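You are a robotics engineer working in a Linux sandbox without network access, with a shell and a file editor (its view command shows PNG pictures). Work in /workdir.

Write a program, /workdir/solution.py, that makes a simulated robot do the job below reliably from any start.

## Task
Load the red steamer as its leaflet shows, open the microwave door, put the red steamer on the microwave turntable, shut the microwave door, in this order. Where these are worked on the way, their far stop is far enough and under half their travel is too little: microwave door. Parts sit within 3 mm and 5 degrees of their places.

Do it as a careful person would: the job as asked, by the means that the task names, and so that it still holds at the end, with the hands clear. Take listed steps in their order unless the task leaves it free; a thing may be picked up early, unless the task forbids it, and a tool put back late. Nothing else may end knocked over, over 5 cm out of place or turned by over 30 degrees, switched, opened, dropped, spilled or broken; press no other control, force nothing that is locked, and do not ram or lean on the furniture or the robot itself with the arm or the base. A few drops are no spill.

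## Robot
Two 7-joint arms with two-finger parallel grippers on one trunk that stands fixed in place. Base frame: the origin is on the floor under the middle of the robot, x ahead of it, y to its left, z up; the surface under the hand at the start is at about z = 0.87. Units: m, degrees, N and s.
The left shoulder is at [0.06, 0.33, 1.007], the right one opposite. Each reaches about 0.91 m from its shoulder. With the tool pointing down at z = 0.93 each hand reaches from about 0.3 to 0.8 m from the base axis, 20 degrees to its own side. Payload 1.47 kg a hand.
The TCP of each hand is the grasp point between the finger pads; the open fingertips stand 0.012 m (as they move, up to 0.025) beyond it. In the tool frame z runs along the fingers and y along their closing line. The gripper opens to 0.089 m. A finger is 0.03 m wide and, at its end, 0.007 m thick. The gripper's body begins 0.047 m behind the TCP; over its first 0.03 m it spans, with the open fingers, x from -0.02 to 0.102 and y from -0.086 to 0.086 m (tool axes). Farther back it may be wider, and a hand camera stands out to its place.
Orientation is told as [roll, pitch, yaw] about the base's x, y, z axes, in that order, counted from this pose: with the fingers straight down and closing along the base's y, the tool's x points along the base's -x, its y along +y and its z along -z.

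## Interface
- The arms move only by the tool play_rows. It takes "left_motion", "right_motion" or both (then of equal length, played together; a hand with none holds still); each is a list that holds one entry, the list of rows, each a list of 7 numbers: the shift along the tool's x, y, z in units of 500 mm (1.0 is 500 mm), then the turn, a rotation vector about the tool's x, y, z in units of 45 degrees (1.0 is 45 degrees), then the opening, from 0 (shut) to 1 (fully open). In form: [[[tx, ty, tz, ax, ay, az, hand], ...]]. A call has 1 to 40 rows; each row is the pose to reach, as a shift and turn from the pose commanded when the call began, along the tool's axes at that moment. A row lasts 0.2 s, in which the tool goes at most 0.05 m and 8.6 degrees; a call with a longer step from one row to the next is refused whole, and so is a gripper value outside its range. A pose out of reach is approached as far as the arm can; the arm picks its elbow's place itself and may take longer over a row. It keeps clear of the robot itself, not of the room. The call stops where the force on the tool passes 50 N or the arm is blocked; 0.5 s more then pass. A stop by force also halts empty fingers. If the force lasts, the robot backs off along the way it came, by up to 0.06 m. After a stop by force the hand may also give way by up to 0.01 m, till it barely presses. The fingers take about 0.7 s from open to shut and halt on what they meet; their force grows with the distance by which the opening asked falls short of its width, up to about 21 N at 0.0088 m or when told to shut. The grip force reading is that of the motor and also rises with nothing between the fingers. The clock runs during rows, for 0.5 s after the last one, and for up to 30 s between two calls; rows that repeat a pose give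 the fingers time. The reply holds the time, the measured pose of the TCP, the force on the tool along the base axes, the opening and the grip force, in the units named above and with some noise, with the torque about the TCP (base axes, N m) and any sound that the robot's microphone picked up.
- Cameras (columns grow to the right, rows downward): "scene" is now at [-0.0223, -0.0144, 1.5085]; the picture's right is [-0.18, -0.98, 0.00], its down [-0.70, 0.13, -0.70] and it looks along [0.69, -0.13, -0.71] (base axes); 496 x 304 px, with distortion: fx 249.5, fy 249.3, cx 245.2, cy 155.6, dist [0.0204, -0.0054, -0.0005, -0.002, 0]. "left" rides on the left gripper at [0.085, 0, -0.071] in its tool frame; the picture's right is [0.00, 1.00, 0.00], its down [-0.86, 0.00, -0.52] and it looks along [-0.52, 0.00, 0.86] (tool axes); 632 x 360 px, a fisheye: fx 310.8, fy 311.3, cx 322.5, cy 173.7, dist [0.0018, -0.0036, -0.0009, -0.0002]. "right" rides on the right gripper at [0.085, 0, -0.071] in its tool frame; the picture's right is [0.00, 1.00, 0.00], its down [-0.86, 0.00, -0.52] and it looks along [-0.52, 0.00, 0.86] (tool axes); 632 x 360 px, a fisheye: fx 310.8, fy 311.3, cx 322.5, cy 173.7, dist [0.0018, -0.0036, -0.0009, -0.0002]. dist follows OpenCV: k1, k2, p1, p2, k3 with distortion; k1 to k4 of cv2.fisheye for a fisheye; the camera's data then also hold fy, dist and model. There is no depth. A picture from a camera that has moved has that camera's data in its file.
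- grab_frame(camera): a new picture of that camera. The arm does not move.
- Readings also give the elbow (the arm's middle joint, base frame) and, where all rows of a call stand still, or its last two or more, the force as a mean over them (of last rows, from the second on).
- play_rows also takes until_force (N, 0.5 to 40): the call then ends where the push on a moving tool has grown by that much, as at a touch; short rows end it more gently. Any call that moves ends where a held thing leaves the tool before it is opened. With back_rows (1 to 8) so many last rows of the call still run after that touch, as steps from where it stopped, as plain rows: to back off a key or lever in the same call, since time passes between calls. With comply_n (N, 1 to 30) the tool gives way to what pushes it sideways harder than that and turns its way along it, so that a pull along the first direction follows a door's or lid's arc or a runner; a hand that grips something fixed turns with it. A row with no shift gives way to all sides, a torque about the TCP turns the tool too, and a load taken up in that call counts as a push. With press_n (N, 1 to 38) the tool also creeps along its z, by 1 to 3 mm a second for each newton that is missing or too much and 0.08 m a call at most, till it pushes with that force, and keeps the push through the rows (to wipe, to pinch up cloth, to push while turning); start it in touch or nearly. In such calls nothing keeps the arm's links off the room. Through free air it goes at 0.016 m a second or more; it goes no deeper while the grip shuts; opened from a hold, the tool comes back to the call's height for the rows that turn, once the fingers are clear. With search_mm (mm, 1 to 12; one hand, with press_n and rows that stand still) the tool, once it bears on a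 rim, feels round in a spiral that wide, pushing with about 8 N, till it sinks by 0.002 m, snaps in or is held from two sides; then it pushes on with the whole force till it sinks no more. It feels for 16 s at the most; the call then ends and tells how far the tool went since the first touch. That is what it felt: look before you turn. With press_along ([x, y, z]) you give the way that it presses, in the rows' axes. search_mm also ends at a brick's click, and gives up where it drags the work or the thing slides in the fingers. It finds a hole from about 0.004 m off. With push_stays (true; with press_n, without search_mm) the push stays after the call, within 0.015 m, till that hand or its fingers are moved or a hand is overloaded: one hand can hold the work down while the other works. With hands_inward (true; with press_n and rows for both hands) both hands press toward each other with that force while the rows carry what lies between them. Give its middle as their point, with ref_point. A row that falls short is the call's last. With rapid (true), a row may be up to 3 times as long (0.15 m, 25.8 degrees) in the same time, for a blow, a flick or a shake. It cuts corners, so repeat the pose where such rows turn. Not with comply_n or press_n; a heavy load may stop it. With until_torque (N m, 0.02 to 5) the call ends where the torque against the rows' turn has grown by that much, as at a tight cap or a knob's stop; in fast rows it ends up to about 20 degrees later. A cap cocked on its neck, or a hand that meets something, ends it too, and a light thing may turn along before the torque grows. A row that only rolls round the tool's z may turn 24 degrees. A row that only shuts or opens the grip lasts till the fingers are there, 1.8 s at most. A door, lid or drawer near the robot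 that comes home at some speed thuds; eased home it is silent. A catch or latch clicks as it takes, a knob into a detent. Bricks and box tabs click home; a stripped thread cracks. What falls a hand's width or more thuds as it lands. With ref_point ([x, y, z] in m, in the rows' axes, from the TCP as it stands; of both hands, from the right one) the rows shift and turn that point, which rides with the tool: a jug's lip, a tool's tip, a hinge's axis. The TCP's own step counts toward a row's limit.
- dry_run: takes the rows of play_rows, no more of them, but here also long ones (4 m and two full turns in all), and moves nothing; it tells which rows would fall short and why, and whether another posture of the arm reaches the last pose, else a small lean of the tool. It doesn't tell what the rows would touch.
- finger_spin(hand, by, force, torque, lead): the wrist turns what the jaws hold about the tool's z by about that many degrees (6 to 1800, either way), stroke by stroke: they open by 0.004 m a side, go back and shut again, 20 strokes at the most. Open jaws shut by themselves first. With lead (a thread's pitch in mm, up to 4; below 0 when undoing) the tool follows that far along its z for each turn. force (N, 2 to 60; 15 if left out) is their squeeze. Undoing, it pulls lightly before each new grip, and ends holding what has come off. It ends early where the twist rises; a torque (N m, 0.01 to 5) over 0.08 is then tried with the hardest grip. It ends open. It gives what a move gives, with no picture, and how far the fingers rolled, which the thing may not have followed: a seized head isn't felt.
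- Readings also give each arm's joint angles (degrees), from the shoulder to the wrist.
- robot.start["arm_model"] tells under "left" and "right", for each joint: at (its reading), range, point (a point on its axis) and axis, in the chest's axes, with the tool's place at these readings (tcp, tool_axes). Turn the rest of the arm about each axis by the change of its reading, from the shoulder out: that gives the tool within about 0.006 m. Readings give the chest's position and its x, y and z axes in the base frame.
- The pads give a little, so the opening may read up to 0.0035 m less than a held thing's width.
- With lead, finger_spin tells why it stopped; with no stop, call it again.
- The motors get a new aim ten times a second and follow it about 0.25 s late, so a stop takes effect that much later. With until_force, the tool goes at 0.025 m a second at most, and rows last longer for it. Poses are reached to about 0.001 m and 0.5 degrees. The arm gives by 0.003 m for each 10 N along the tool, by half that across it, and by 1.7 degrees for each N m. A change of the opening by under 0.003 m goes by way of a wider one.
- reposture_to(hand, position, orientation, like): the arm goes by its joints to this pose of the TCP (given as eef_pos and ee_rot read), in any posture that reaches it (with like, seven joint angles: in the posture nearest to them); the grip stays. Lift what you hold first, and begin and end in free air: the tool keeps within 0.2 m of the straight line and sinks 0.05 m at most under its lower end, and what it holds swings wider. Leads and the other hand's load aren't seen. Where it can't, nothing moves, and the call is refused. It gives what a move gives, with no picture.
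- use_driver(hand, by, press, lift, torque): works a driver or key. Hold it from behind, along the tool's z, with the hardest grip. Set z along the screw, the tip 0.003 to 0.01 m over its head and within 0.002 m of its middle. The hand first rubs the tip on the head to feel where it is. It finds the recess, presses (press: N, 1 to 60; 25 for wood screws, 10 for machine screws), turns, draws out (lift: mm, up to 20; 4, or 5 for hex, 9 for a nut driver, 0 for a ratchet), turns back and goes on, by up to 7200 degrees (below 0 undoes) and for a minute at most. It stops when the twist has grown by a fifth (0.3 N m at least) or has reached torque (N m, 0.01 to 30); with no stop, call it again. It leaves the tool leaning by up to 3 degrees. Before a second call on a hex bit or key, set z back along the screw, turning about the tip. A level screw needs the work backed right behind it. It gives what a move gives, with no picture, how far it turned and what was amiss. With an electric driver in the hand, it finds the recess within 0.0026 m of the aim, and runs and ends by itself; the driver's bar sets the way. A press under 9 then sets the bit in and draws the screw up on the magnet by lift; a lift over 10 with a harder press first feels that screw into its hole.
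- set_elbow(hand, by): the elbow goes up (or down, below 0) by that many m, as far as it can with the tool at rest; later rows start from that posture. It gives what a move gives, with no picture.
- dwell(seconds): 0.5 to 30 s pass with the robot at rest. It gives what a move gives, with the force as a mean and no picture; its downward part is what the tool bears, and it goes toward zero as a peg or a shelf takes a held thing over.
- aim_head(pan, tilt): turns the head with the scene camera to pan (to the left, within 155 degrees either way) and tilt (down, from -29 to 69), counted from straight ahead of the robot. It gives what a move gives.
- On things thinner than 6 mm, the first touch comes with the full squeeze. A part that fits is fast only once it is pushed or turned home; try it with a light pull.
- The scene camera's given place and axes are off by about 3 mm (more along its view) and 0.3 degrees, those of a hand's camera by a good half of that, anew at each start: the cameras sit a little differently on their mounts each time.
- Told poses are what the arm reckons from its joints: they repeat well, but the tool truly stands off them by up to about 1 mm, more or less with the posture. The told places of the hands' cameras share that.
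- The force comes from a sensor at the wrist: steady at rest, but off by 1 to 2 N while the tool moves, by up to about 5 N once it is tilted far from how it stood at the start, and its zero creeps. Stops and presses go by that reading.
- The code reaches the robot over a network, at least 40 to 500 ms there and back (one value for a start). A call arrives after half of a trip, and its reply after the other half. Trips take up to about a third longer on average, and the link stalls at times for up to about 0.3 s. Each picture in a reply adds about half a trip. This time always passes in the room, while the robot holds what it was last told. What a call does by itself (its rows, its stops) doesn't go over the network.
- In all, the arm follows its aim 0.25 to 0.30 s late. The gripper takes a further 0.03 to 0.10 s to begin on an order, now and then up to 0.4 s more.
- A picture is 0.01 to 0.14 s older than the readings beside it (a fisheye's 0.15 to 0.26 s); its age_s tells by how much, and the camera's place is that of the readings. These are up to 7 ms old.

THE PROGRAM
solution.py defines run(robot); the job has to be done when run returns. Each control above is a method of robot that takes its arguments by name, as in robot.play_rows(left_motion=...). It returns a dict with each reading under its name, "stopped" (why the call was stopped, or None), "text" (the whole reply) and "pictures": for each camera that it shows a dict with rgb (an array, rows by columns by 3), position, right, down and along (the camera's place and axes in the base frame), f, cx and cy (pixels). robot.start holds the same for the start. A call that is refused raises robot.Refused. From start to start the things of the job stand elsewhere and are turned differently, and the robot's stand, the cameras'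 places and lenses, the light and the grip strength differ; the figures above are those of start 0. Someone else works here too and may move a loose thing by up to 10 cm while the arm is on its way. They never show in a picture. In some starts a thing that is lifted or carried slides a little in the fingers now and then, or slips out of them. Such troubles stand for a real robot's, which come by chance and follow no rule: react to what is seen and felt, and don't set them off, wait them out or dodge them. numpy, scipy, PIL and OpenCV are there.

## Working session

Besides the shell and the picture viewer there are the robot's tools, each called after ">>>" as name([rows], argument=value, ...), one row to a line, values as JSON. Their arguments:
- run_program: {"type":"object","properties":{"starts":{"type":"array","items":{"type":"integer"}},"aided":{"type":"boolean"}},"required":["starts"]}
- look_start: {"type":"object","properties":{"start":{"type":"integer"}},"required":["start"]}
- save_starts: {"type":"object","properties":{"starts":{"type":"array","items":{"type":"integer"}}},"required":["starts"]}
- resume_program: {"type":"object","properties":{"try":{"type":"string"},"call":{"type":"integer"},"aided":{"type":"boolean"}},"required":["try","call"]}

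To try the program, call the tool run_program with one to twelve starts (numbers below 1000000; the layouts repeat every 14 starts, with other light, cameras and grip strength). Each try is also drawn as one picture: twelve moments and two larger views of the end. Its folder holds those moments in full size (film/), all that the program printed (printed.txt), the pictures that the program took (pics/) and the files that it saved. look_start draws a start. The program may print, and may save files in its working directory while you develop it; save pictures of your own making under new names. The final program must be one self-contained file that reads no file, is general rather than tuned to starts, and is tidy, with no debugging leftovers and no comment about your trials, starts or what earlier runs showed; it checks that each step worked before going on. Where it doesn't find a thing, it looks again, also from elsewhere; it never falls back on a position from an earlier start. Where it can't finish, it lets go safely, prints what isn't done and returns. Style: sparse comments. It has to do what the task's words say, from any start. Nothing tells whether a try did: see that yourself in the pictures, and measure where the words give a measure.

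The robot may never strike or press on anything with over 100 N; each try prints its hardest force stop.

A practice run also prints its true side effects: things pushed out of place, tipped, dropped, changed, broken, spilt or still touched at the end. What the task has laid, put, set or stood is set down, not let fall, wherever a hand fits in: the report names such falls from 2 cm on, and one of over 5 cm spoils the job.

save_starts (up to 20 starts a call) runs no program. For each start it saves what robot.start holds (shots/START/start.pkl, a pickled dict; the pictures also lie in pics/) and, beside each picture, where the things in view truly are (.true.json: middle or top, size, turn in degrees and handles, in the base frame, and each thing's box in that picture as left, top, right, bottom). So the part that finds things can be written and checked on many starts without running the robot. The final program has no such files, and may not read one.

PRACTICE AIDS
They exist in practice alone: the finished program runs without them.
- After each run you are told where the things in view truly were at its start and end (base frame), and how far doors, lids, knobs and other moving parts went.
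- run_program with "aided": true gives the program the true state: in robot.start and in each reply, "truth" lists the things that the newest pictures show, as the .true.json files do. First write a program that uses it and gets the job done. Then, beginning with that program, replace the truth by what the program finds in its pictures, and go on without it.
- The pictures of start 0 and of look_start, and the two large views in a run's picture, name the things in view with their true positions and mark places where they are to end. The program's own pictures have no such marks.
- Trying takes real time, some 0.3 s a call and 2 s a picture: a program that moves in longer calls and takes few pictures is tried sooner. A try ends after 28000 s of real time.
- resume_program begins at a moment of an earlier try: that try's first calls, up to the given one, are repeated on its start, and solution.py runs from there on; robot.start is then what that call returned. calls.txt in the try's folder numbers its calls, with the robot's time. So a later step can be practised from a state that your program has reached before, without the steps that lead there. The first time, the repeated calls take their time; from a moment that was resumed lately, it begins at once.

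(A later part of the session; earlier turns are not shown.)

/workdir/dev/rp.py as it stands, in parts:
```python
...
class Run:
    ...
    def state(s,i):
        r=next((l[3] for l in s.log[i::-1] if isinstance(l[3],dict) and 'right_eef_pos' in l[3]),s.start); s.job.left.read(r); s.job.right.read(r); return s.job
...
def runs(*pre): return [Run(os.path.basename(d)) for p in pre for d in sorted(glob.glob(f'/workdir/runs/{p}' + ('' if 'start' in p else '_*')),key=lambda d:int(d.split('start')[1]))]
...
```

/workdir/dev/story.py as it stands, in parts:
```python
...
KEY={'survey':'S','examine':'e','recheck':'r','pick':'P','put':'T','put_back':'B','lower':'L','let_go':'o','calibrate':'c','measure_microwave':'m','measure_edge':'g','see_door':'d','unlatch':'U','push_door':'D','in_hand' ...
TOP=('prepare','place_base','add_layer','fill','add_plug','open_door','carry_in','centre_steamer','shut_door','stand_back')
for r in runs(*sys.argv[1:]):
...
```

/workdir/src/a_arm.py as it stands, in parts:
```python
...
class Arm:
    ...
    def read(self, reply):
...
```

>>> run_program(starts=[98,99,100,101,102,104,105,107,108,109,110,111], aided=true)

```text
start 98: the program ran to its end; ended at 731 s after 460 calls; force stops 4, the hardest at 50 N; side effects: none; picture: runs/026_start98/film.png
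truly, at the start (base frame, m): red steamer middle [0.321, -0.358, 0.885], turned 101.0 degrees; green steamer basket middle [0.296, -0.562, 0.899], turned -87.0 degrees; corn piece middle [0.527, -0.173, 0.886], turned 15.0 degrees; corn piece middle [0.74, -0.422, 0.886], turned 59.0 degrees; corn piece middle [0.615, -0.356, 0.89], turned -90.0 degrees; corn piece middle [0.593, -0.422, 0.89], turned 123.0 degrees; white steamer basket middle [0.313, -0.725, 0.899], turned -180.0 degrees; dumpling middle [0.623, -0.231, 0.889], turned 147.0 degrees; dumpling middle [0.514, -0.25, 0.889], turned -25.0 degrees; dumpling middle [0.555, -0.356, 0.889], turned -90.0 degrees; dumpling middle [0.527, -0.414, 0.889], turned -109.0 degrees; red steamer lid middle [0.314, -0.902, 0.888], turned -87.0 degrees; white vent plug middle [0.501, -0.311, 0.887], turned 140.0 degrees; microwave door middle [0.638, 0.154, 1.039], turned to 0.0 degrees (shut 0.0, open 100.0); mug middle [0.53, -0.54, 0.917], turned -125.0 degrees; one key middle [0.615, -0.066, 1.076], slid to -0.0 (shut 0.0, open 0.001)
truly, at the end (base frame, m): red steamer middle [0.295, -0.29, 0.885], turned 180.0 degrees; green steamer basket middle [0.296, -0.312, 0.919], turned -1.0 degrees; corn piece middle [0.329, -0.28, 0.92], turned 73.0 degrees; corn piece middle [0.262, -0.345, 0.92], turned -62.0 degrees; corn piece middle [0.264, -0.279, 0.92], turned -136.0 degrees; corn piece middle [0.329, -0.346, 0.92], turned 47.0 degrees; white steamer basket middle [0.296, -0.312, 0.963], turned -91.0 degrees; dumpling middle [0.262, -0.344, 0.963], turned 4.0 degrees; dumpling middle [0.329, -0.281, 0.963], turned -46.0 degrees; dumpling middle [0.263, -0.278, 0.963], turned 160.0 degrees; red steamer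 lid middle [0.297, -0.311, 0.996], turned -1.0 degrees; white vent plug middle [0.297, -0.311, 1.011], turned 139.0 degrees; microwave door middle [0.575, 0.163, 1.039], turned to 18.3 degrees (shut 0.0, open 100.0); long steamer tray middle [0.305, -0.732, 0.876], turned -87.0 degrees; mug middle [0.53, -0.54, 0.917], turned -125.0 degrees; mug middle [0.545, -0.68, 0.917], turned 160.0 degrees
truly, parts that move: microwave door turns from 0 (shut) to 100 (open) degrees: 0 at the start, 0 to 18.3 on the way, 18.3 at the end; one key slides from 0 (shut) to 1 (open) mm: -0 at the start, -0 to -0 on the way, -0 at the end; hot drink key slides from 0 (shut) to 1 (open) mm: -0 at the start, -0 to -0 on the way, -0 at the end; reheat key slides from 0 (shut) to 1 (open) mm: -0 at the start, -0 to -0 on the way, -0 at the end; power level key slides from 0 (shut) to 1 (open) mm: -0 at the start, -0 to -0 on the way, -0 at the end; four key slides from 0 (shut) to 1 (open) mm: -0 at the start, -0 to -0 on the way, -0 at the end; eight key slides from 0 (shut) to 1 (open) mm: -0 at the start, -0 to -0 on the way, -0 at the end; seven key slides from 0 (shut) to 1 (open) mm: -0 at the start, -0 to -0 on the way, -0 at the end
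Stopped: the finger doesn't get past the door's top edge. Not done: open the door, put the steamer in, centre it on the turntable, shut the door.

start 99: the program ran to its end; ended at 754 s after 456 calls; force stops 4, the hardest at 54 N; side effects: none; picture: runs/026_start99/film.png
truly, at the start (base frame, m): red steamer middle [0.343, -0.339, 0.885], turned -88.0 degrees; green steamer basket middle [0.347, -0.526, 0.899], turned -92.0 degrees; corn piece middle [0.489, -0.245, 0.89], turned 23.0 degrees; corn piece middle [0.625, -0.258, 0.89], turned -32.0 degrees; corn piece middle [0.624, -0.381, 0.89], turned -40.0 degrees; corn piece middle [0.668, -0.476, 0.886], turned -90.0 degrees; white steamer basket middle [0.342, -0.696, 0.899], turned -92.0 degrees; dumpling middle [0.555, -0.234, 0.889], turned -90.0 degrees; dumpling middle [0.555, -0.295, 0.889], turned -90.0 degrees; dumpling middle [0.734, -0.308, 0.885], turned -170.0 degrees; dumpling middle [0.555, -0.417, 0.889], turned -90.0 degrees; red steamer lid middle [0.337, -0.866, 0.888], turned -92.0 degrees; white vent plug middle [0.485, -0.314, 0.887], turned 17.0 degrees; microwave door middle [0.638, 0.154, 1.039], turned to 0.0 degrees (shut 0.0, open 100.0); one key middle [0.615, -0.066, 1.076], slid to -0.0 (shut 0.0, open 0.001); power level key middle [0.615, -0.08, 1.096], slid to -0.0 (shut 0.0, open 0.001)
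truly, at the end (base frame, m): red steamer middle [0.297, -0.291, 0.885], turned 180.0 degrees; green steamer basket middle [0.297, -0.313, 0.919], turned -90.0 degrees; corn piece middle [0.265, -0.279, 0.92], turned -35.0 degrees; corn piece middle [0.329, -0.345, 0.92], turned -79.0 degrees; corn piece middle [0.264, -0.345, 0.92], turned 5.0 degrees; corn piece middle [0.331, -0.281, 0.92], turned 14.0 degrees; white steamer basket middle [0.298, -0.313, 0.963], turned -1.0 degrees; dumpling middle [0.331, -0.347, 0.963], turned -151.0 degrees; dumpling middle [0.33, -0.282, 0.963], turned -61.0 degrees; dumpling middle [0.264, -0.347, 0.963], turned -91.0 degrees; red steamer lid middle [0.298, -0.314, 0.996], turned -1.0 degrees; white vent plug middle [0.298, -0.314, 1.011], turned 15.0 degrees; microwave door middle [0.576, 0.163, 1.039], turned to 18.1 degrees (shut 0.0, open 100.0); long steamer tray middle [0.342, -0.696, 0.876], turned -92.0 degrees; mug middle [0.53, -0.54, 0.917], turned -125.0 degrees; mug middle [0.545, -0.68, 0.917], turned 160.0 degrees
truly, parts that move: microwave door turns from 0 (shut) to 100 (open) degrees: 0 at the start, 0 to 18.1 on the way, 18.1 at the end; one key slides from 0 (shut) to 1 (open) mm: -0 at the start, -0 to -0 on the way, -0 at the end; power level key slides from 0 (shut) to 1 (open) mm: -0 at the start, -0 to -0 on the way, -0 at the end; reheat key slides from 0 (shut) to 1 (open) mm: -0 at the start, -0 to -0 on the way, -0 at the end; hot drink key slides from 0 (shut) to 1 (open) mm: -0 at the start, -0 to -0 on the way, -0 at the end; four key slides from 0 (shut) to 1 (open) mm: -0 at the start, -0 to -0 on the way, -0 at the end; eight key slides from 0 (shut) to 1 (open) mm: -0 at the start,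 -0 to -0 on the way, -0 at the end; seven key slides from 0 (shut) to 1 (open) mm: -0 at the start, -0 to -0 on the way, -0 at the end
Stopped: the finger doesn't get past the door's top edge. Not done: open the door, put the steamer in, centre it on the turntable, shut the door.

start 100: the program ran to its end; ended at 859 s after 521 calls; force stops 5, the hardest at 50 N; side effects: none; picture: runs/026_start100/film.png
truly, at the start (base frame, m): red steamer middle [0.347, -0.366, 0.885], turned -93.0 degrees; green steamer basket middle [0.368, -0.577, 0.899], turned 89.0 degrees; corn piece middle [0.737, -0.47, 0.886], turned -96.0 degrees; corn piece middle [0.748, -0.238, 0.886], turned -134.0 degrees; corn piece middle [0.615, -0.356, 0.89], turned -90.0 degrees; corn piece middle [0.615, -0.417, 0.89], turned -90.0 degrees; white steamer basket middle [0.347, -0.731, 0.899], turned -91.0 degrees; dumpling middle [0.527, -0.239, 0.889], turned 55.0 degrees; dumpling middle [0.739, -0.321, 0.885], turned -131.0 degrees; dumpling middle [0.555, -0.356, 0.889], turned -90.0 degrees; dumpling middle [0.555, -0.417, 0.889], turned -90.0 degrees; red steamer lid middle [0.345, -0.901, 0.888], turned -91.0 degrees; white vent plug middle [0.489, -0.177, 0.883], turned 132.0 degrees; microwave door middle [0.638, 0.154, 1.039], turned to 0.0 degrees (shut 0.0, open 100.0); power level key middle [0.615, -0.08, 1.096], slid to -0.0 (shut 0.0, open 0.001); one key middle [0.615, -0.066, 1.076], slid to -0.0 (shut 0.0, open 0.001)
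truly, at the end (base frame, m): red steamer middle [0.297, -0.29, 0.885], turned -180.0 degrees; green steamer basket middle [0.298, -0.313, 0.919], turned 90.0 degrees; corn piece middle [0.331, -0.279, 0.92], turned -36.0 degrees; corn piece middle [0.266, -0.346, 0.92], turned 77.0 degrees; corn piece middle [0.265, -0.279, 0.92], turned -135.0 degrees; corn piece middle [0.331, -0.345, 0.92], turned -165.0 degrees; white steamer basket middle [0.298, -0.312, 0.963], turned 0.0 degrees; dumpling middle [0.266, -0.346, 0.963], turned 86.0 degrees; dumpling middle [0.265, -0.279, 0.963], turned -11.0 degrees; dumpling middle [0.331, -0.279, 0.963], turned -30.0 degrees; dumpling middle [0.33, -0.343, 0.963], turned -90.0 degrees; red steamer lid middle [0.298, -0.312, 0.996], turned 1.0 degrees; white vent plug middle [0.298, -0.312, 1.011], turned 133.0 degrees; microwave door middle [0.578, 0.162, 1.039], turned to 17.6 degrees (shut 0.0, open 100.0); long steamer tray middle [0.347, -0.731, 0.876], turned -91.0 degrees; mug middle [0.53, -0.54, 0.917], turned -125.0 degrees
truly, parts that move: microwave door turns from 0 (shut) to 100 (open) degrees: 0 at the start, 0 to 17.6 on the way, 17.6 at the end; power level key slides from 0 (shut) to 1 (open) mm: -0 at the start, -0 to -0 on the way, -0 at the end; one key slides from 0 (shut) to 1 (open) mm: -0 at the start, -0 to -0 on the way, -0 at the end; reheat key slides from 0 (shut) to 1 (open) mm: -0 at the start, -0 to -0 on the way, -0 at the end; hot drink key slides from 0 (shut) to 1 (open) mm: -0 at the start, -0 to -0 on the way, -0 at the end; four key slides from 0 (shut) to 1 (open) mm: -0 at the start, -0 to -0 on the way, -0 at the end; eight key slides from 0 (shut) to 1 (open) mm: -0 at the start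, -0 to -0 on the way, -0 at the end; seven key slides from 0 (shut) to 1 (open) mm: -0 at the start, -0 to -0 on the way, -0 at the end
Stopped: the finger doesn't get past the door's top edge. Not done: open the door, put the steamer in, centre it on the turntable, shut the door.

start 101: the program ran to its end; ended at 1050 s after 562 calls; force stops 0; side effects: none; picture: runs/026_start101/film.png
truly, at the start (base frame, m): red steamer middle [0.298, -0.242, 0.885], turned -90.0 degrees; green steamer basket middle [0.314, -0.483, 0.899], turned -90.0 degrees; corn piece middle [0.611, -0.127, 0.89], turned -94.0 degrees; corn piece middle [0.607, -0.187, 0.89], turned -94.0 degrees; corn piece middle [0.543, -0.209, 0.89], turned -110.0 degrees; corn piece middle [0.702, -0.366, 0.886], turned -165.0 degrees; white steamer basket middle [0.315, -0.653, 0.899], turned -90.0 degrees; dumpling middle [0.551, -0.123, 0.889], turned -94.0 degrees; dumpling middle [0.726, -0.266, 0.885], turned -170.0 degrees; dumpling middle [0.701, -0.167, 0.885], turned 106.0 degrees; dumpling middle [0.601, -0.297, 0.889], turned -41.0 degrees; red steamer lid middle [0.316, -0.823, 0.888], turned -90.0 degrees; white vent plug middle [0.476, -0.112, 0.887], turned 168.0 degrees; microwave door middle [0.638, 0.254, 1.039], turned to 0.0 degrees (shut 0.0, open 100.0); microwave turntable top [0.792, 0.257, 0.948], turned -90.0 degrees; power level key middle [0.615, 0.02, 1.096], slid to -0.0 (shut 0.0, open 0.001)
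truly, at the end (base frame, m): red steamer middle [0.77, 0.253, 0.963], turned -78.0 degrees; green steamer basket middle [0.791, 0.257, 0.997], turned 12.0 degrees; white steamer basket middle [0.792, 0.256, 1.041], turned 102.0 degrees; red steamer lid middle [0.793, 0.256, 1.074], turned 102.0 degrees; white vent plug middle [0.793, 0.256, 1.089], turned -90.0 degrees; microwave door middle [0.638, 0.254, 1.039], turned to 0.0 degrees (shut 0.0, open 100.0); microwave turntable top [0.792, 0.257, 0.948], turned -90.0 degrees; long steamer tray middle [0.315, -0.653, 0.876], turned -90.0 degrees; mug middle [0.545, -0.58, 0.917], turned 160.0 degrees; mug middle [0.53, -0.44, 0.917], turned -125.0 degrees; cereal bowl middle [0.565, -0.75, 0.904], turned -90.0 degrees
truly, parts that move: microwave door turns from 0 (shut) to 100 (open) degrees: 0 at the start, 0 to 99.6 on the way, 0 at the end; power level key slides from 0 (shut) to 1 (open) mm: -0 at the start, -0 to -0 on the way, -0 at the end; reheat key slides from 0 (shut) to 1 (open) mm: -0 at the start, -0 to -0 on the way, -0 at the end; hot drink key slides from 0 (shut) to 1 (open) mm: -0 at the start, -0 to -0 on the way, -0 at the end; one key slides from 0 (shut) to 1 (open) mm: -0 at the start, -0 to -0 on the way, -0 at the end; nine key slides from 0 (shut) to 1 (open) mm: -0 at the start, -0 to -0 on the way, -0 at the end; steam veg key slides from 0 (shut) to 1 (open) mm: -0 at the start, -0 to -0 on the way, -0 at the end; oats key slides from 0 (shut) to 1 (open) mm: -0 at the start, -0 to -0 on the way, -0 at the end
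Stopped: the door isn't seen shut. Not done: shut the door.

start 102: the program ran to its end; ended at 786 s after 483 calls; force stops 4, the hardest at 50 N; side effects: none; picture: runs/026_start102/film.png
truly, at the start (base frame, m): red steamer middle [0.297, -0.345, 0.885], turned -88.0 degrees; green steamer basket middle [0.299, -0.535, 0.899], turned -89.0 degrees; corn piece middle [0.724, -0.371, 0.886], turned -103.0 degrees; corn piece middle [0.613, -0.294, 0.89], turned -90.0 degrees; corn piece middle [0.738, -0.226, 0.886], turned 54.0 degrees; corn piece middle [0.493, -0.43, 0.89], turned 78.0 degrees; white steamer basket middle [0.302, -0.705, 0.899], turned -89.0 degrees; dumpling middle [0.553, -0.233, 0.889], turned -90.0 degrees; dumpling middle [0.553, -0.294, 0.889], turned -90.0 degrees; dumpling middle [0.737, -0.459, 0.885], turned 115.0 degrees; dumpling middle [0.553, -0.416, 0.889], turned -90.0 degrees; red steamer lid middle [0.304, -0.875, 0.888], turned -89.0 degrees; white vent plug middle [0.536, -0.341, 0.887], turned -90.0 degrees; microwave door middle [0.638, 0.154, 1.039], turned to 0.0 degrees (shut 0.0, open 100.0); power level key middle [0.615, -0.08, 1.096], slid to -0.0 (shut 0.0, open 0.001); one key middle [0.615, -0.066, 1.076], slid to -0.0 (shut 0.0, open 0.001)
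truly, at the end (base frame, m): red steamer middle [0.297, -0.288, 0.885], turned 180.0 degrees; green steamer basket middle [0.298, -0.309, 0.919], turned 0.0 degrees; corn piece middle [0.331, -0.342, 0.92], turned -148.0 degrees; corn piece middle [0.264, -0.342, 0.92], turned -46.0 degrees; corn piece middle [0.331, -0.277, 0.92], turned 83.0 degrees; corn piece middle [0.266, -0.275, 0.92], turned -88.0 degrees; white steamer basket middle [0.297, -0.309, 0.963], turned -90.0 degrees; dumpling middle [0.328, -0.34, 0.963], turned -150.0 degrees; dumpling middle [0.329, -0.276, 0.963], turned -95.0 degrees; dumpling middle [0.263, -0.276, 0.963], turned 174.0 degrees; dumpling middle [0.263, -0.341, 0.963], turned -90.0 degrees; red steamer lid middle [0.296, -0.309, 0.996], turned 0.0 degrees; white vent plug middle [0.296, -0.308, 1.011], turned -90.0 degrees; microwave door middle [0.577, 0.163, 1.039], turned to 17.8 degrees (shut 0.0, open 100.0); long steamer tray middle [0.302, -0.705, 0.876], turned -89.0 degrees; mug middle [0.53, -0.54, 0.917], turned -125.0 degrees
truly, parts that move: microwave door turns from 0 (shut) to 100 (open) degrees: 0 at the start, 0 to 17.8 on the way, 17.8 at the end; power level key slides from 0 (shut) to 1 (open) mm: -0 at the start, -0 to -0 on the way, -0 at the end; one key slides from 0 (shut) to 1 (open) mm: -0 at the start, -0 to -0 on the way, -0 at the end; reheat key slides from 0 (shut) to 1 (open) mm: -0 at the start, -0 to -0 on the way, -0 at the end; hot drink key slides from 0 (shut) to 1 (open) mm: -0 at the start, -0 to -0 on the way, -0 at the end; four key slides from 0 (shut) to 1 (open) mm: -0 at the start, -0 to -0 on the way, -0 at the end; eight key slides from 0 (shut) to 1 (open) mm: -0 at the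 start, -0 to -0 on the way, -0 at the end; ready meal key slides from 0 (shut) to 1 (open) mm: -0 at the start, -0 to -0 on the way, -0 at the end
Stopped: the finger doesn't get past the door's top edge. Not done: open the door, put the steamer in, centre it on the turntable, shut the door.

start 104: the program ran to its end; ended at 1366 s after 623 calls; force stops 0; side effects: none; picture: runs/026_start104/film.png
truly, at the start (base frame, m): red steamer middle [0.321, -0.249, 0.885], turned -91.0 degrees; green steamer basket middle [0.303, -0.441, 0.899], turned -87.0 degrees; corn piece middle [0.493, -0.123, 0.89], turned 126.0 degrees; corn piece middle [0.743, -0.261, 0.886], turned 169.0 degrees; corn piece middle [0.495, -0.322, 0.89], turned 12.0 degrees; corn piece middle [0.615, -0.317, 0.89], turned -90.0 degrees; white steamer basket middle [0.299, -0.598, 0.899], turned 93.0 degrees; dumpling middle [0.555, -0.134, 0.889], turned -90.0 degrees; dumpling middle [0.705, -0.187, 0.885], turned -10.0 degrees; dumpling middle [0.575, -0.222, 0.889], turned 18.0 degrees; dumpling middle [0.555, -0.317, 0.889], turned -90.0 degrees; red steamer lid middle [0.323, -0.78, 0.888], turned -87.0 degrees; white vent plug middle [0.63, -0.142, 0.887], turned -48.0 degrees; microwave door middle [0.638, 0.254, 1.039], turned to 0.0 degrees (shut 0.0, open 100.0); reheat key middle [0.614, -0.017, 1.094], slid to -0.0 (shut 0.0, open 0.001); hot drink key middle [0.614, -0.017, 1.068], slid to -0.0 (shut 0.0, open 0.001)
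truly, at the end (base frame, m): red steamer middle [0.769, 0.254, 0.963], turned -77.0 degrees; green steamer basket middle [0.791, 0.259, 0.997], turned 13.0 degrees; white steamer basket middle [0.791, 0.259, 1.041], turned -77.0 degrees; red steamer lid middle [0.792, 0.258, 1.074], turned 103.0 degrees; white vent plug middle [0.792, 0.258, 1.089], turned 70.0 degrees; microwave door middle [0.638, 0.254, 1.039], turned to 0.0 degrees (shut 0.0, open 100.0); microwave turntable top [0.792, 0.257, 0.948], turned -90.0 degrees; long steamer tray middle [0.313, -0.61, 0.876], turned -87.0 degrees; mug middle [0.545, -0.58, 0.917], turned 160.0 degrees; mug middle [0.53, -0.44, 0.917], turned -125.0 degrees; cereal bowl middle [0.565, -0.75, 0.904], turned -90.0 degrees
truly, parts that move: microwave door turns from 0 (shut) to 100 (open) degrees: 0 at the start, 0 to 99.2 on the way, 0 at the end; reheat key slides from 0 (shut) to 1 (open) mm: -0 at the start, -0 to -0 on the way, -0 at the end; hot drink key slides from 0 (shut) to 1 (open) mm: -0 at the start, -0 to -0 on the way, -0 at the end; power level key slides from 0 (shut) to 1 (open) mm: -0 at the start, -0 to -0 on the way, -0 at the end; one key slides from 0 (shut) to 1 (open) mm: -0 at the start, -0 to -0 on the way, -0 at the end; four key slides from 0 (shut) to 1 (open) mm: -0 at the start, -0 to -0 on the way, -0 at the end; nine key slides from 0 (shut) to 1 (open) mm: -0 at the start, -0 to -0 on the way, -0 at the end; six key slides from 0 (shut) to 1 (open) mm: -0 at the start, -0 to -0 on the way, -0 at the end
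Done.

start 105: the program ran to its end; ended at 925 s after 516 calls; force stops 0; side effects: none; picture: runs/026_start105/film.png
truly, at the start (base frame, m): red steamer middle [0.355, -0.241, 0.885], turned -91.0 degrees; green steamer basket middle [0.363, -0.424, 0.899], turned -89.0 degrees; corn piece middle [0.732, -0.201, 0.886], turned 77.0 degrees; corn piece middle [0.681, -0.125, 0.89], turned -165.0 degrees; corn piece middle [0.792, -0.087, 0.886], turned -46.0 degrees; corn piece middle [0.742, -0.329, 0.886], turned -175.0 degrees; white steamer basket middle [0.367, -0.594, 0.899], turned -89.0 degrees; dumpling middle [0.56, -0.103, 0.889], turned 66.0 degrees; dumpling middle [0.751, -0.269, 0.885], turned 106.0 degrees; dumpling middle [0.571, -0.192, 0.889], turned 50.0 degrees; dumpling middle [0.605, -0.266, 0.889], turned -90.0 degrees; red steamer lid middle [0.371, -0.764, 0.888], turned -89.0 degrees; white vent plug middle [0.5, -0.266, 0.883], turned 63.0 degrees; microwave door middle [0.688, 0.304, 1.039], turned to 0.0 degrees (shut 0.0, open 100.0); power level key middle [0.665, 0.07, 1.096], slid to -0.0 (shut 0.0, open 0.001); one key middle [0.665, 0.084, 1.076], slid to -0.0 (shut 0.0, open 0.001)
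truly, at the end (base frame, m): red steamer middle [0.82, 0.304, 0.963], turned -77.0 degrees; green steamer basket middle [0.842, 0.308, 0.997], turned 13.0 degrees; white steamer basket middle [0.842, 0.308, 1.041], turned 103.0 degrees; red steamer lid middle [0.843, 0.308, 1.074], turned 103.0 degrees; white vent plug middle [0.842, 0.308, 1.089], turned -171.0 degrees; microwave door middle [0.688, 0.304, 1.039], turned to 0.0 degrees (shut 0.0, open 100.0); microwave turntable top [0.842, 0.307, 0.948], turned -90.0 degrees; long steamer tray middle [0.367, -0.594, 0.876], turned -89.0 degrees; mug middle [0.595, -0.53, 0.917], turned 160.0 degrees; cereal bowl middle [0.615, -0.7, 0.904], turned -90.0 degrees; mug middle [0.58, -0.39, 0.917], turned -125.0 degrees
truly, parts that move: microwave door turns from 0 (shut) to 100 (open) degrees: 0 at the start, 0 to 99.5 on the way, 0 at the end; power level key slides from 0 (shut) to 1 (open) mm: -0 at the start, -0 to -0 on the way, -0 at the end; one key slides from 0 (shut) to 1 (open) mm: -0 at the start, -0 to -0 on the way, -0 at the end; reheat key slides from 0 (shut) to 1 (open) mm: -0 at the start, -0 to -0 on the way, -0 at the end; hot drink key slides from 0 (shut) to 1 (open) mm: -0 at the start, -0 to -0 on the way, -0 at the end; four key slides from 0 (shut) to 1 (open) mm: -0 at the start, -0 to -0 on the way, -0 at the end; nine key slides from 0 (shut) to 1 (open) mm: -0 at the start, -0 to -0 on the way, -0 at the end; six key slides from 0 (shut) to 1 (open) mm: -0 at the start, -0 to -0 on the way, -0 at the end
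Done.

start 107: the program ran to its end; ended at 43 s after 15 calls; force stops 2, the hardest at 50 N; side effects: none; picture: runs/026_start107/film.png
truly, at the start (base frame, m): red steamer middle [0.343, -0.473, 0.885], turned -93.0 degrees; green steamer basket middle [0.319, -0.698, 0.899], turned -90.0 degrees; corn piece middle [0.717, -0.414, 0.886], turned 164.0 degrees; corn piece middle [0.615, -0.447, 0.89], turned 141.0 degrees; corn piece middle [0.745, -0.545, 0.886], turned 56.0 degrees; corn piece middle [0.615, -0.517, 0.89], turned -90.0 degrees; white steamer basket middle [0.317, -0.868, 0.899], turned -90.0 degrees; dumpling middle [0.751, -0.318, 0.885], turned 41.0 degrees; dumpling middle [0.555, -0.394, 0.889], turned -90.0 degrees; dumpling middle [0.555, -0.455, 0.889], turned -90.0 degrees; dumpling middle [0.555, -0.516, 0.889], turned -90.0 degrees; red steamer lid middle [0.316, -1.038, 0.888], turned -90.0 degrees; white vent plug middle [0.546, -0.332, 0.887], turned -169.0 degrees; microwave door middle [0.638, 0.054, 1.039], turned to 0.0 degrees (shut 0.0, open 100.0); microwave turntable top [0.792, 0.057, 0.948], turned -90.0 degrees; one key middle [0.615, -0.166, 1.076], slid to -0.0 (shut 0.0, open 0.001)
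truly, at the end (base frame, m): red steamer middle [0.343, -0.473, 0.885], turned -93.0 degrees; green steamer basket middle [0.319, -0.698, 0.899], turned -90.0 degrees; corn piece middle [0.717, -0.414, 0.886], turned 164.0 degrees; corn piece middle [0.615, -0.447, 0.89], turned 141.0 degrees; corn piece middle [0.745, -0.545, 0.886], turned 56.0 degrees; corn piece middle [0.615, -0.517, 0.89], turned -90.0 degrees; white steamer basket middle [0.317, -0.868, 0.899], turned -90.0 degrees; dumpling middle [0.751, -0.318, 0.885], turned 41.0 degrees; dumpling middle [0.555, -0.394, 0.889], turned -90.0 degrees; dumpling middle [0.555, -0.455, 0.889], turned -90.0 degrees; dumpling middle [0.555, -0.516, 0.889], turned -90.0 degrees; red steamer lid middle [0.316, -1.038, 0.888], turned -90.0 degrees; white vent plug middle [0.546, -0.332, 0.887], turned -169.0 degrees; microwave door middle [0.638, 0.054, 1.039], turned to 0.0 degrees (shut 0.0, open 100.0); mug middle [0.53, -0.64, 0.917], turned -125.0 degrees; mug middle [0.545, -0.78, 0.917], turned 160.0 degrees
truly, parts that move: microwave door turns from 0 (shut) to 100 (open) degrees: 0 at the start, 0 to 0 on the way, 0 at the end; one key slides from 0 (shut) to 1 (open) mm: -0 at the start, -0 to -0 on the way, -0 at the end; reheat key slides from 0 (shut) to 1 (open) mm: -0 at the start, -0 to -0 on the way, -0 at the end; hot drink key slides from 0 (shut) to 1 (open) mm: -0 at the start, -0 to -0 on the way, -0 at the end
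Stopped: the right arm has met something. Not done: find the things, set the base ready, put the green basket on, put the corn in, put the white basket on, put the dumplings in, put the lid on, push the vent plug in, open the door, put the steamer in, centre it on the turntable, shut the door.

start 108: the program ran to its end; ended at 998 s after 524 calls; force stops 1, the hardest at 50 N; side effects: none; picture: runs/026_start108/film.png
truly, at the start (base frame, m): red steamer middle [0.355, -0.295, 0.885], turned -3.0 degrees; green steamer basket middle [0.391, -0.502, 0.899], turned -92.0 degrees; corn piece middle [0.559, -0.124, 0.886], turned 126.0 degrees; corn piece middle [0.767, -0.254, 0.886], turned -126.0 degrees; corn piece middle [0.544, -0.368, 0.89], turned 156.0 degrees; corn piece middle [0.665, -0.367, 0.89], turned -90.0 degrees; white steamer basket middle [0.386, -0.672, 0.899], turned -92.0 degrees; dumpling middle [0.605, -0.184, 0.889], turned -90.0 degrees; dumpling middle [0.605, -0.245, 0.889], turned -90.0 degrees; dumpling middle [0.605, -0.306, 0.889], turned -90.0 degrees; dumpling middle [0.605, -0.367, 0.889], turned -90.0 degrees; red steamer lid middle [0.381, -0.842, 0.888], turned -92.0 degrees; white vent plug middle [0.535, -0.206, 0.887], turned -29.0 degrees; microwave door middle [0.688, 0.204, 1.039], turned to 0.0 degrees (shut 0.0, open 100.0); microwave turntable top [0.842, 0.207, 0.948], turned -90.0 degrees; power level key middle [0.665, -0.03, 1.096], slid to -0.0 (shut 0.0, open 0.001)
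truly, at the end (base frame, m): red steamer middle [0.819, 0.204, 0.963], turned -77.0 degrees; green steamer basket middle [0.841, 0.208, 0.997], turned 13.0 degrees; corn piece middle [0.88, 0.184, 0.998], turned -146.0 degrees; corn piece middle [0.801, 0.233, 0.998], turned -116.0 degrees; corn piece middle [0.866, 0.247, 0.998], turned -32.0 degrees; white steamer basket middle [0.84, 0.207, 1.041], turned 103.0 degrees; dumpling middle [0.867, 0.247, 1.041], turned -47.0 degrees; dumpling middle [0.804, 0.233, 1.041], turned 28.0 degrees; dumpling middle [0.818, 0.169, 1.041], turned -77.0 degrees; white vent plug middle [0.841, 0.208, 1.089], turned 74.0 degrees; microwave door middle [0.688, 0.204, 1.039], turned to 0.0 degrees (shut 0.0, open 100.0); microwave turntable top [0.842, 0.207, 0.948], turned -90.0 degrees; long steamer tray middle [0.386, -0.672, 0.876], turned -92.0 degrees; mug middle [0.595, -0.63, 0.917], turned 160.0 degrees; mug middle [0.58, -0.49, 0.917], turned -125.0 degrees
truly, parts that move: microwave door turns from 0 (shut) to 100 (open) degrees: 0 at the start, 0 to 99.3 on the way, 0 at the end; power level key slides from 0 (shut) to 1 (open) mm: -0 at the start, -0 to -0 on the way, -0 at the end; reheat key slides from 0 (shut) to 1 (open) mm: -0 at the start, -0 to -0 on the way, -0 at the end; hot drink key slides from 0 (shut) to 1 (open) mm: -0 at the start, -0 to -0 on the way, -0 at the end; one key slides from 0 (shut) to 1 (open) mm: -0 at the start, -0 to -0 on the way, -0 at the end; eight key slides from 0 (shut) to 1 (open) mm: -0 at the start, -0 to -0 on the way, -0 at the end; oats key slides from 0 (shut) to 1 (open) mm: -0 at the start, -0 to -0 on the way, -0 at the end; steam veg key slides from 0 (shut)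 to 1 (open) mm: -0 at the start, -0 to -0 on the way, -0 at the end
Done.

start 109: the program ran to its end; ended at 779 s after 467 calls; force stops 4, the hardest at 56 N; side effects: none; picture: runs/026_start109/film.png
truly, at the start (base frame, m): red steamer middle [0.328, -0.375, 0.885], turned -101.0 degrees; green steamer basket middle [0.311, -0.569, 0.899], turned -86.0 degrees; corn piece middle [0.569, -0.172, 0.886], turned 159.0 degrees; corn piece middle [0.631, -0.22, 0.89], turned 6.0 degrees; corn piece middle [0.756, -0.31, 0.886], turned -92.0 degrees; corn piece middle [0.615, -0.417, 0.89], turned -90.0 degrees; white steamer basket middle [0.323, -0.738, 0.899], turned -86.0 degrees; dumpling middle [0.505, -0.257, 0.889], turned 162.0 degrees; dumpling middle [0.613, -0.306, 0.889], turned -119.0 degrees; dumpling middle [0.513, -0.36, 0.889], turned -30.0 degrees; dumpling middle [0.555, -0.417, 0.889], turned -90.0 degrees; red steamer lid middle [0.334, -0.908, 0.888], turned -86.0 degrees; white vent plug middle [0.723, -0.453, 0.883], turned 70.0 degrees; microwave door middle [0.638, 0.154, 1.039], turned to 0.0 degrees (shut 0.0, open 100.0); power level key middle [0.615, -0.08, 1.096], slid to -0.0 (shut 0.0, open 0.001); one key middle [0.615, -0.066, 1.076], slid to -0.0 (shut 0.0, open 0.001)
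truly, at the end (base frame, m): red steamer middle [0.293, -0.288, 0.885], turned 179.0 degrees; green steamer basket middle [0.293, -0.309, 0.919], turned -1.0 degrees; corn piece middle [0.325, -0.341, 0.92], turned 127.0 degrees; corn piece middle [0.327, -0.276, 0.92], turned 95.0 degrees; corn piece middle [0.259, -0.34, 0.92], turned -77.0 degrees; white steamer basket middle [0.294, -0.308, 0.963], turned -1.0 degrees; dumpling middle [0.326, -0.342, 0.963], turned 101.0 degrees; dumpling middle [0.327, -0.275, 0.963], turned -75.0 degrees; dumpling middle [0.26, -0.339, 0.963], turned 14.0 degrees; dumpling middle [0.261, -0.274, 0.963], turned 166.0 degrees; red steamer lid middle [0.293, -0.308, 0.996], turned -1.0 degrees; white vent plug middle [0.293, -0.308, 1.011], turned 83.0 degrees; microwave door middle [0.577, 0.163, 1.039], turned to 17.9 degrees (shut 0.0, open 100.0); long steamer tray middle [0.323, -0.738, 0.876], turned -86.0 degrees; mug middle [0.53, -0.54, 0.917], turned -125.0 degrees; mug middle [0.545, -0.68, 0.917], turned 160.0 degrees
truly, parts that move: microwave door turns from 0 (shut) to 100 (open) degrees: 0 at the start, 0 to 17.9 on the way, 17.9 at the end; power level key slides from 0 (shut) to 1 (open) mm: -0 at the start, -0 to -0 on the way, -0 at the end; one key slides from 0 (shut) to 1 (open) mm: -0 at the start, -0 to -0 on the way, -0 at the end; reheat key slides from 0 (shut) to 1 (open) mm: -0 at the start, -0 to -0 on the way, -0 at the end; hot drink key slides from 0 (shut) to 1 (open) mm: -0 at the start, -0 to -0 on the way, -0 at the end; four key slides from 0 (shut) to 1 (open) mm: -0 at the start, -0 to -0 on the way, -0 at the end; eight key slides from 0 (shut) to 1 (open) mm: -0 at the start, -0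 to -0 on the way, -0 at the end; ready meal key slides from 0 (shut) to 1 (open) mm: -0 at the start, -0 to -0 on the way, -0 at the end
Stopped: the finger doesn't get past the door's top edge. Not done: open the door, put the steamer in, centre it on the turntable, shut the door.

start 110: the program ran to its end; ended at 852 s after 528 calls; force stops 4, the hardest at 50 N; side effects: none; picture: runs/026_start110/film.png
truly, at the start (base frame, m): red steamer middle [0.314, -0.352, 0.885], turned -99.0 degrees; green steamer basket middle [0.302, -0.559, 0.899], turned -88.0 degrees; corn piece middle [0.707, -0.322, 0.886], turned -38.0 degrees; corn piece middle [0.615, -0.295, 0.89], turned -90.0 degrees; corn piece middle [0.615, -0.356, 0.89], turned -90.0 degrees; corn piece middle [0.615, -0.417, 0.89], turned -90.0 degrees; white steamer basket middle [0.308, -0.729, 0.899], turned -88.0 degrees; dumpling middle [0.555, -0.234, 0.889], turned -90.0 degrees; dumpling middle [0.722, -0.428, 0.885], turned 91.0 degrees; dumpling middle [0.555, -0.356, 0.889], turned -90.0 degrees; dumpling middle [0.555, -0.417, 0.889], turned -90.0 degrees; red steamer lid middle [0.315, -0.899, 0.888], turned -88.0 degrees; white vent plug middle [0.43, -0.336, 0.883], turned 72.0 degrees; microwave door middle [0.638, 0.154, 1.039], turned to 0.0 degrees (shut 0.0, open 100.0); microwave turntable top [0.792, 0.157, 0.948], turned -90.0 degrees; power level key middle [0.615, -0.08, 1.096], slid to -0.0 (shut 0.0, open 0.001)
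truly, at the end (base frame, m): red steamer middle [0.298, -0.289, 0.885], turned 180.0 degrees; green steamer basket middle [0.299, -0.31, 0.919], turned 0.0 degrees; corn piece middle [0.332, -0.341, 0.92], turned -105.0 degrees; corn piece middle [0.267, -0.342, 0.92], turned -76.0 degrees; corn piece middle [0.266, -0.275, 0.923], turned -136.0 degrees; white steamer basket middle [0.3, -0.309, 0.963], turned 0.0 degrees; dumpling middle [0.267, -0.275, 0.963], turned -150.0 degrees; dumpling middle [0.333, -0.341, 0.963], turned 61.0 degrees; dumpling middle [0.333, -0.276, 0.963], turned -45.0 degrees; dumpling middle [0.267, -0.341, 0.963], turned -90.0 degrees; red steamer lid middle [0.299, -0.308, 0.996], turned 0.0 degrees; white vent plug middle [0.299, -0.308, 1.011], turned -42.0 degrees; microwave door middle [0.576, 0.163, 1.039], turned to 18.1 degrees (shut 0.0, open 100.0); microwave turntable top [0.792, 0.157, 0.948], turned -90.0 degrees; long steamer tray middle [0.308, -0.729, 0.876], turned -88.0 degrees; mug middle [0.53, -0.54, 0.917], turned -125.0 degrees
truly, parts that move: microwave door turns from 0 (shut) to 100 (open) degrees: 0 at the start, 0 to 18.1 on the way, 18.1 at the end; power level key slides from 0 (shut) to 1 (open) mm: -0 at the start, -0 to -0 on the way, -0 at the end; reheat key slides from 0 (shut) to 1 (open) mm: -0 at the start, -0 to -0 on the way, -0 at the end; hot drink key slides from 0 (shut) to 1 (open) mm: -0 at the start, -0 to -0 on the way, -0 at the end; one key slides from 0 (shut) to 1 (open) mm: -0 at the start, -0 to -0 on the way, -0 at the end; eight key slides from 0 (shut) to 1 (open) mm: -0 at the start, -0 to -0 on the way, -0 at the end; oats key slides from 0 (shut) to 1 (open) mm: -0 at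 the start, -0 to -0 on the way, -0 at the end; melt key slides from 0 (shut) to 1 (open) mm: -0 at the start, -0 to -0 on the way, -0 at the end
Stopped: the finger doesn't get past the door's top edge. Not done: open the door, put the steamer in, centre it on the turntable, shut the door.

start 111: the program ran to its end; ended at 777 s after 454 calls; force stops 0; side effects: none; picture: runs/026_start111/film.png
truly, at the start (base frame, m): red steamer middle [0.315, -0.273, 0.885], turned -75.0 degrees; green steamer basket middle [0.323, -0.488, 0.899], turned -93.0 degrees; corn piece middle [0.714, -0.168, 0.886], turned -38.0 degrees; corn piece middle [0.595, -0.183, 0.89], turned -39.0 degrees; corn piece middle [0.615, -0.256, 0.89], turned -90.0 degrees; corn piece middle [0.615, -0.317, 0.89], turned -90.0 degrees; white steamer basket middle [0.313, -0.658, 0.899], turned -93.0 degrees; dumpling middle [0.509, -0.186, 0.889], turned 114.0 degrees; dumpling middle [0.738, -0.369, 0.885], turned 132.0 degrees; dumpling middle [0.765, -0.241, 0.885], turned 123.0 degrees; dumpling middle [0.555, -0.317, 0.889], turned -90.0 degrees; red steamer lid middle [0.302, -0.828, 0.888], turned -93.0 degrees; white vent plug middle [0.527, -0.256, 0.887], turned -101.0 degrees; microwave door middle [0.638, 0.254, 1.039], turned to 0.0 degrees (shut 0.0, open 100.0); microwave turntable top [0.792, 0.257, 0.948], turned -90.0 degrees; power level key middle [0.615, 0.02, 1.096], slid to -0.0 (shut 0.0, open 0.001)
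truly, at the end (base frame, m): red steamer middle [0.292, -0.191, 0.885], turned -179.0 degrees; green steamer basket middle [0.292, -0.212, 0.919], turned -89.0 degrees; corn piece middle [0.258, -0.246, 0.92], turned -9.0 degrees; corn piece middle [0.259, -0.181, 0.92], turned -165.0 degrees; corn piece middle [0.325, -0.246, 0.92], turned -150.0 degrees; white steamer basket middle [0.291, -0.213, 0.963], turned 1.0 degrees; dumpling middle [0.323, -0.247, 0.963], turned 55.0 degrees; dumpling middle [0.324, -0.18, 0.963], turned -169.0 degrees; dumpling middle [0.257, -0.18, 0.963], turned 139.0 degrees; dumpling middle [0.258, -0.246, 0.963], turned -89.0 degrees; red steamer lid middle [0.29, -0.213, 0.996], turned 1.0 degrees; white vent plug middle [0.29, -0.213, 1.011], turned -96.0 degrees; microwave door middle [0.574, 0.263, 1.039], turned to 18.7 degrees (shut 0.0, open 100.0); microwave turntable top [0.792, 0.257, 0.948], turned -90.0 degrees; seven key middle [0.615, 0.034, 1.035], slid to -0.0 (shut 0.0, open 0.001); timer key middle [0.615, 0.034, 1.014], slid to -0.0 (shut 0.0, open 0.001)
truly, parts that move: microwave door turns from 0 (shut) to 100 (open) degrees: 0 at the start, 0 to 18.7 on the way, 18.7 at the end; power level key slides from 0 (shut) to 1 (open) mm: -0 at the start, -0 to -0 on the way, -0 at the end; reheat key slides from 0 (shut) to 1 (open) mm: -0 at the start, -0 to -0 on the way, -0 at the end; hot drink key slides from 0 (shut) to 1 (open) mm: -0 at the start, -0 to -0 on the way, -0 at the end; one key slides from 0 (shut) to 1 (open) mm: -0 at the start, -0 to -0 on the way, -0 at the end; nine key slides from 0 (shut) to 1 (open) mm: -0 at the start, -0 to -0 on the way, -0 at the end; oats key slides from 0 (shut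) to 1 (open) mm: -0 at the start, -0 to -0 on the way, -0 at the end; seven key slides from 0 (shut) to 1 (open) mm: -0 at the start, -0 to -0 on the way, -0 at the end
Stopped: the right arm finds no way to [ 0.33 -0.6   1.2 ]. Not done: open the door, put the steamer in, centre it on the turntable, shut the door.
```

```bash
cd /workdir; export OMP_NUM_THREADS=1
python3 dev/story.py 026 | sed 's/add_layer/L/g; s/ePTLo/+/g; s/ the force on the tool/F/g'; cat > dev/t.py <<'E'
exec(open('/workdir/dev/rp.py').read())
for r in runs('026_start98','026_start107','026_start108'):
    for i,(n,w,k,x) in enumerate(r.log):
        if isinstance(x,dict) and x.get('stopped') and ('limit' in x['stopped'] or 'block' in x['stopped']):
            h=k.get('hand','left' if 'left_motion' in k else 'right'); a=getattr(r.state(i-1),h); p0,q0=a.p,a.q
            print(r.name,i,w[-4:],'from',p0,q0,'at',x[h+'_eef_pos'],x[h+'_ee_rot'],x[h+'_joint angles'],x[h+'_force'],np.round(k.get('position',0),3),np.round(k.get('like',0)),x['stopped'][:100])
E
python3 dev/t.py
```

```text
026_start98  |prepare@0 .Secmg |place_base@41 +e |L@70 +l |fill@103 r+r+r+r+r |L@219 +l |fill@253 r+r+r+r+r |L@366 +l |add_plug@395 rePTL[snap@416]Tor |open_door@425 .Ud.D[F@444][F@447] |stand_back@448 . |open_door@450 .D[F@454][F@457] |stand_back@458 .
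026_start99  |prepare@0 .Secmg |place_base@41 +e |L@67 +l |fill@95 r+r+r+r+r |L@211 +l |fill@241 r+r+r+r+r |L@358 +l |add_plug@385 rePTL[snap@406]Tor |open_door@415 .Ud.D[F@435][F@442] |stand_back@443 . |open_door@445 .D[F@449][F@453] |stand_back@454 .
026_start100  |prepare@0 .Secmg |place_base@41 +e |L@71 +l |fill@102 r+r+r+r+r |L@216 +l |fill@249 r+r+r+r+rPTLorSeS[F@416] |stand_back@417 . |fill@419 r |L@421 +l |add_plug@450 rePTL[snap@472]Tor |open_door@481 .Ud.D[F@501][F@504] |stand_back@505 . |open_door@507 .D[F@511][F@518] |stand_back@519 .
026_start101  |prepare@0 .Secmg |place_base@42 e+e |L@74 +l |fill@108 r+r+r+r+r |L@222 ePTBr+l |fill@276 r+r+r+r+r |L@392 +l |add_plug@420 rePTL[snap@443]Tor |open_door@452 .Ud.D.d |carry_in@487 r. |centre_steamer@507 . |shut_door@518 .D[click@534].d |stand_back@539 . |shut_door@541 .D.d |stand_back@560 .
026_start102  |prepare@0 .Secmg |place_base@43 e+e |L@76 +l |fill@109 r+r+r+r+r |L@226 ePre+l |fill@274 r+r+r+r+r |L@388 +l |add_plug@415 rePTL[snap@438]T[pop@441]or |open_door@447 .Ud.D[F@466][F@470] |stand_back@471 . |open_door@473 .D[F@477][F@480] |stand_back@481 .
026_start104  |prepare@0 .Secmg |place_base@45 eeePe+e |L@97 +l |fill@127 r+r+r+r+r |L@242 +l |fill@275 r+r+r+r+rSeSeS |stand_back@451 . |fill@453 r |L@455 ePT[ the held thing left t@468]Br+l |add_plug@502 rePTL[snap@526]Tor |open_door@534 .U[REFUSED@538][REFUSED@539]d.D.d |carry_in@571 r. |centre_steamer@591 . |shut_door@602 .D[click@618].d
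026_start105  |prepare@0 .Secm[REFUSED@32]g |place_base@43 +e |L@72 +l |fill@102 r+r+r+r+r |L@218 +l |fill@251 r+r+r+r+r |L@369 +l |add_plug@398 rePTL[snap@422]Tor |open_door@431 .Ud.D.d |carry_in@464 r. |centre_steamer@484 . |shut_door@495 .D[click@511].d
026_start107  |prepare@0 .S[F@5] |stand_back@6 . |prepare@8 .S[F@12] |stand_back@13 .
026_start108  |prepare@0 .Secmg |place_base@49 +e |L@79 +l |fill@110 r+r+r+r+r |L@228 +l |fill@258 r+r+r+r+r |L@374 +l |add_plug@401 rePTL[snap@425]Tor |open_door@434 .Ud.D[F@453].d |carry_in@471 r. |centre_steamer@492 . |shut_door@503 .D[click@519].d
026_start109  |prepare@0 .Secmg |place_base@44 e+e |L@72 +l |fill@102 r+r+r+r+r |L@222 +l |fill@252 r+r+r+r+r |L@369 +l |add_plug@398 rePTL[snap@421]Tor |open_door@430 .Ud.D[F@450][F@454] |stand_back@455 . |open_door@457 .D[F@461][F@464] |stand_back@465 .
026_start110  |prepare@0 .Secmg |place_base@42 e+e |L@76 ePePeP++l |fill@164 r+r+r+r+r |L@280 +l |fill@314 r+r+r+r+r |L@430 +l |add_plug@458 rePTL[snap@482]Tor |open_door@491 .Ud.D[F@510][F@515] |stand_back@516 . |open_door@518 .D[F@522][F@525] |stand_back@526 .
026_start111  |prepare@0 .Secmg |place_base@43 +e |L@73 +l |fill@107 r+r+r+r+r |L@223 +l |fill@256 r+r+r+r+r |L@373 +l |add_plug@402 rePTL[snap@424]Tor |open_door@433 .U[REFUSED@438][REFUSED@440][REFUSED@441][REFUSED@442]d |stand_back@452 .
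026_start98 444 ['open_door', 'push_door', 'travel', 'swing_to'] from [0.2602 0.3202 1.3901] [  8.3  -7.8  -3.8  39.1  -0.8 148.7 -26.2] at [0.5656, 0.152, 1.2997] [-5.5, 38.1, 163.3] [21.9, -9.2, 1.0, 87.9, -10.2, 64.2, 9.5] [-4.0, 1.8, 0.2] [0.592 0.067 1.247] [ 29.  -6.   0.  98. -13.  45.  18.] stopped (left hand): the force on the tool passed its limit at 50 N (the readings are from after the
026_start98 447 ['open_door', 'push_door', 'move', 'play'] from [0.5653 0.1498 1.2971] [ 21.9  -9.1   1.2  88.3 -10.3  64.    9.7] at [0.5699, 0.135, 1.2935] [-3.5, 40.9, 164.4] [22.2, -9.8, 1.9, 91.3, -10.3, 58.7, 12.1] [-1.3, -0.3, 0.9] 0 0 stopped in row 3 (left hand): the force on the tool passed its limit at 50 N (the readings are from 
026_start98 454 ['open_door', 'push_door', 'travel', 'swing_to'] from [0.2602 0.3199 1.3897] [  9.   -8.2  -3.9  39.8  -1.1 148.3 -25.9] at [0.56, 0.1653, 1.3037] [-6.3, 35.1, 163.1] [20.4, -8.1, 1.5, 84.1, -9.5, 69.7, 7.5] [-3.4, -0.5, 0.0] [0.592 0.067 1.247] [ 29.  -6.   0.  98. -13.  45.  18.] stopped (left hand): the force on the tool passed its limit at 50 N (the readings are from after the
026_start98 457 ['open_door', 'push_door', 'move', 'play'] from [0.5606 0.1656 1.3027] [20.2 -8.4  1.5 84.9 -9.5 68.9  7.6] at [0.572, 0.1241, 1.2844] [-2.8, 41.9, 164.2] [21.2, -10.0, 3.3, 93.7, -9.9, 55.5, 12.5] [-1.9, 0.6, 0.5] 0 0 stopped in row 4 (left hand): the force on the tool passed its limit at 50 N (the readings are from 
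026_start107 5 ['survey', 'look', 'travel', 'swing_to'] from [ 0.4781 -0.2683  1.2735] [  7.4 -43.4   0.8 130.9   0.7  36.6  -0.3] at [0.6032, -0.3444, 1.2775] [0.4, 55.8, 179.0] [-1.1, -19.9, -0.4, 114.0, -0.1, 30.2, -0.3] [-7.8, 0.5, -3.1] [ 0.626 -0.364  1.275] [ -3. -15.  -0. 111.   0.  29.  -0.] stopped (right hand): the force on the tool passed its limit at 50 N (the readings are from after th
026_start107 12 ['survey', 'look', 'travel', 'swing_to'] from [ 0.4785 -0.2697  1.274 ] [  7.8 -43.3   0.3 130.8   0.3  36.5  -0.2] at [0.6031, -0.3422, 1.2786] [-0.1, 56.7, 178.9] [-1.6, -20.3, 0.2, 114.8, 0.9, 28.8, -0.9] [-7.8, 2.6, -1.6] [ 0.626 -0.364  1.275] [ -3. -15.  -0. 111.   0.  29.  -0.] stopped (right hand): the force on the tool passed its limit at 50 N (the readings are from after th
026_start108 453 ['open_door', 'push_door', 'travel', 'swing_to'] from [0.26   0.3202 1.3898] [  5.4  -8.1  -2.   39.7  -0.1 148.4 -26.9] at [0.6242, 0.1518, 1.2752] [-2.5, 42.1, 163.1] [10.4, -3.5, 7.9, 88.8, -3.9, 52.7, 3.8] [0.3, 0.1, -1.4] [0.642 0.117 1.247] [21. -1.  0. 93. -5. 44.  7.] stopped (left hand): the force on the tool passed its limit at 50 N (the readings are from after the
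```

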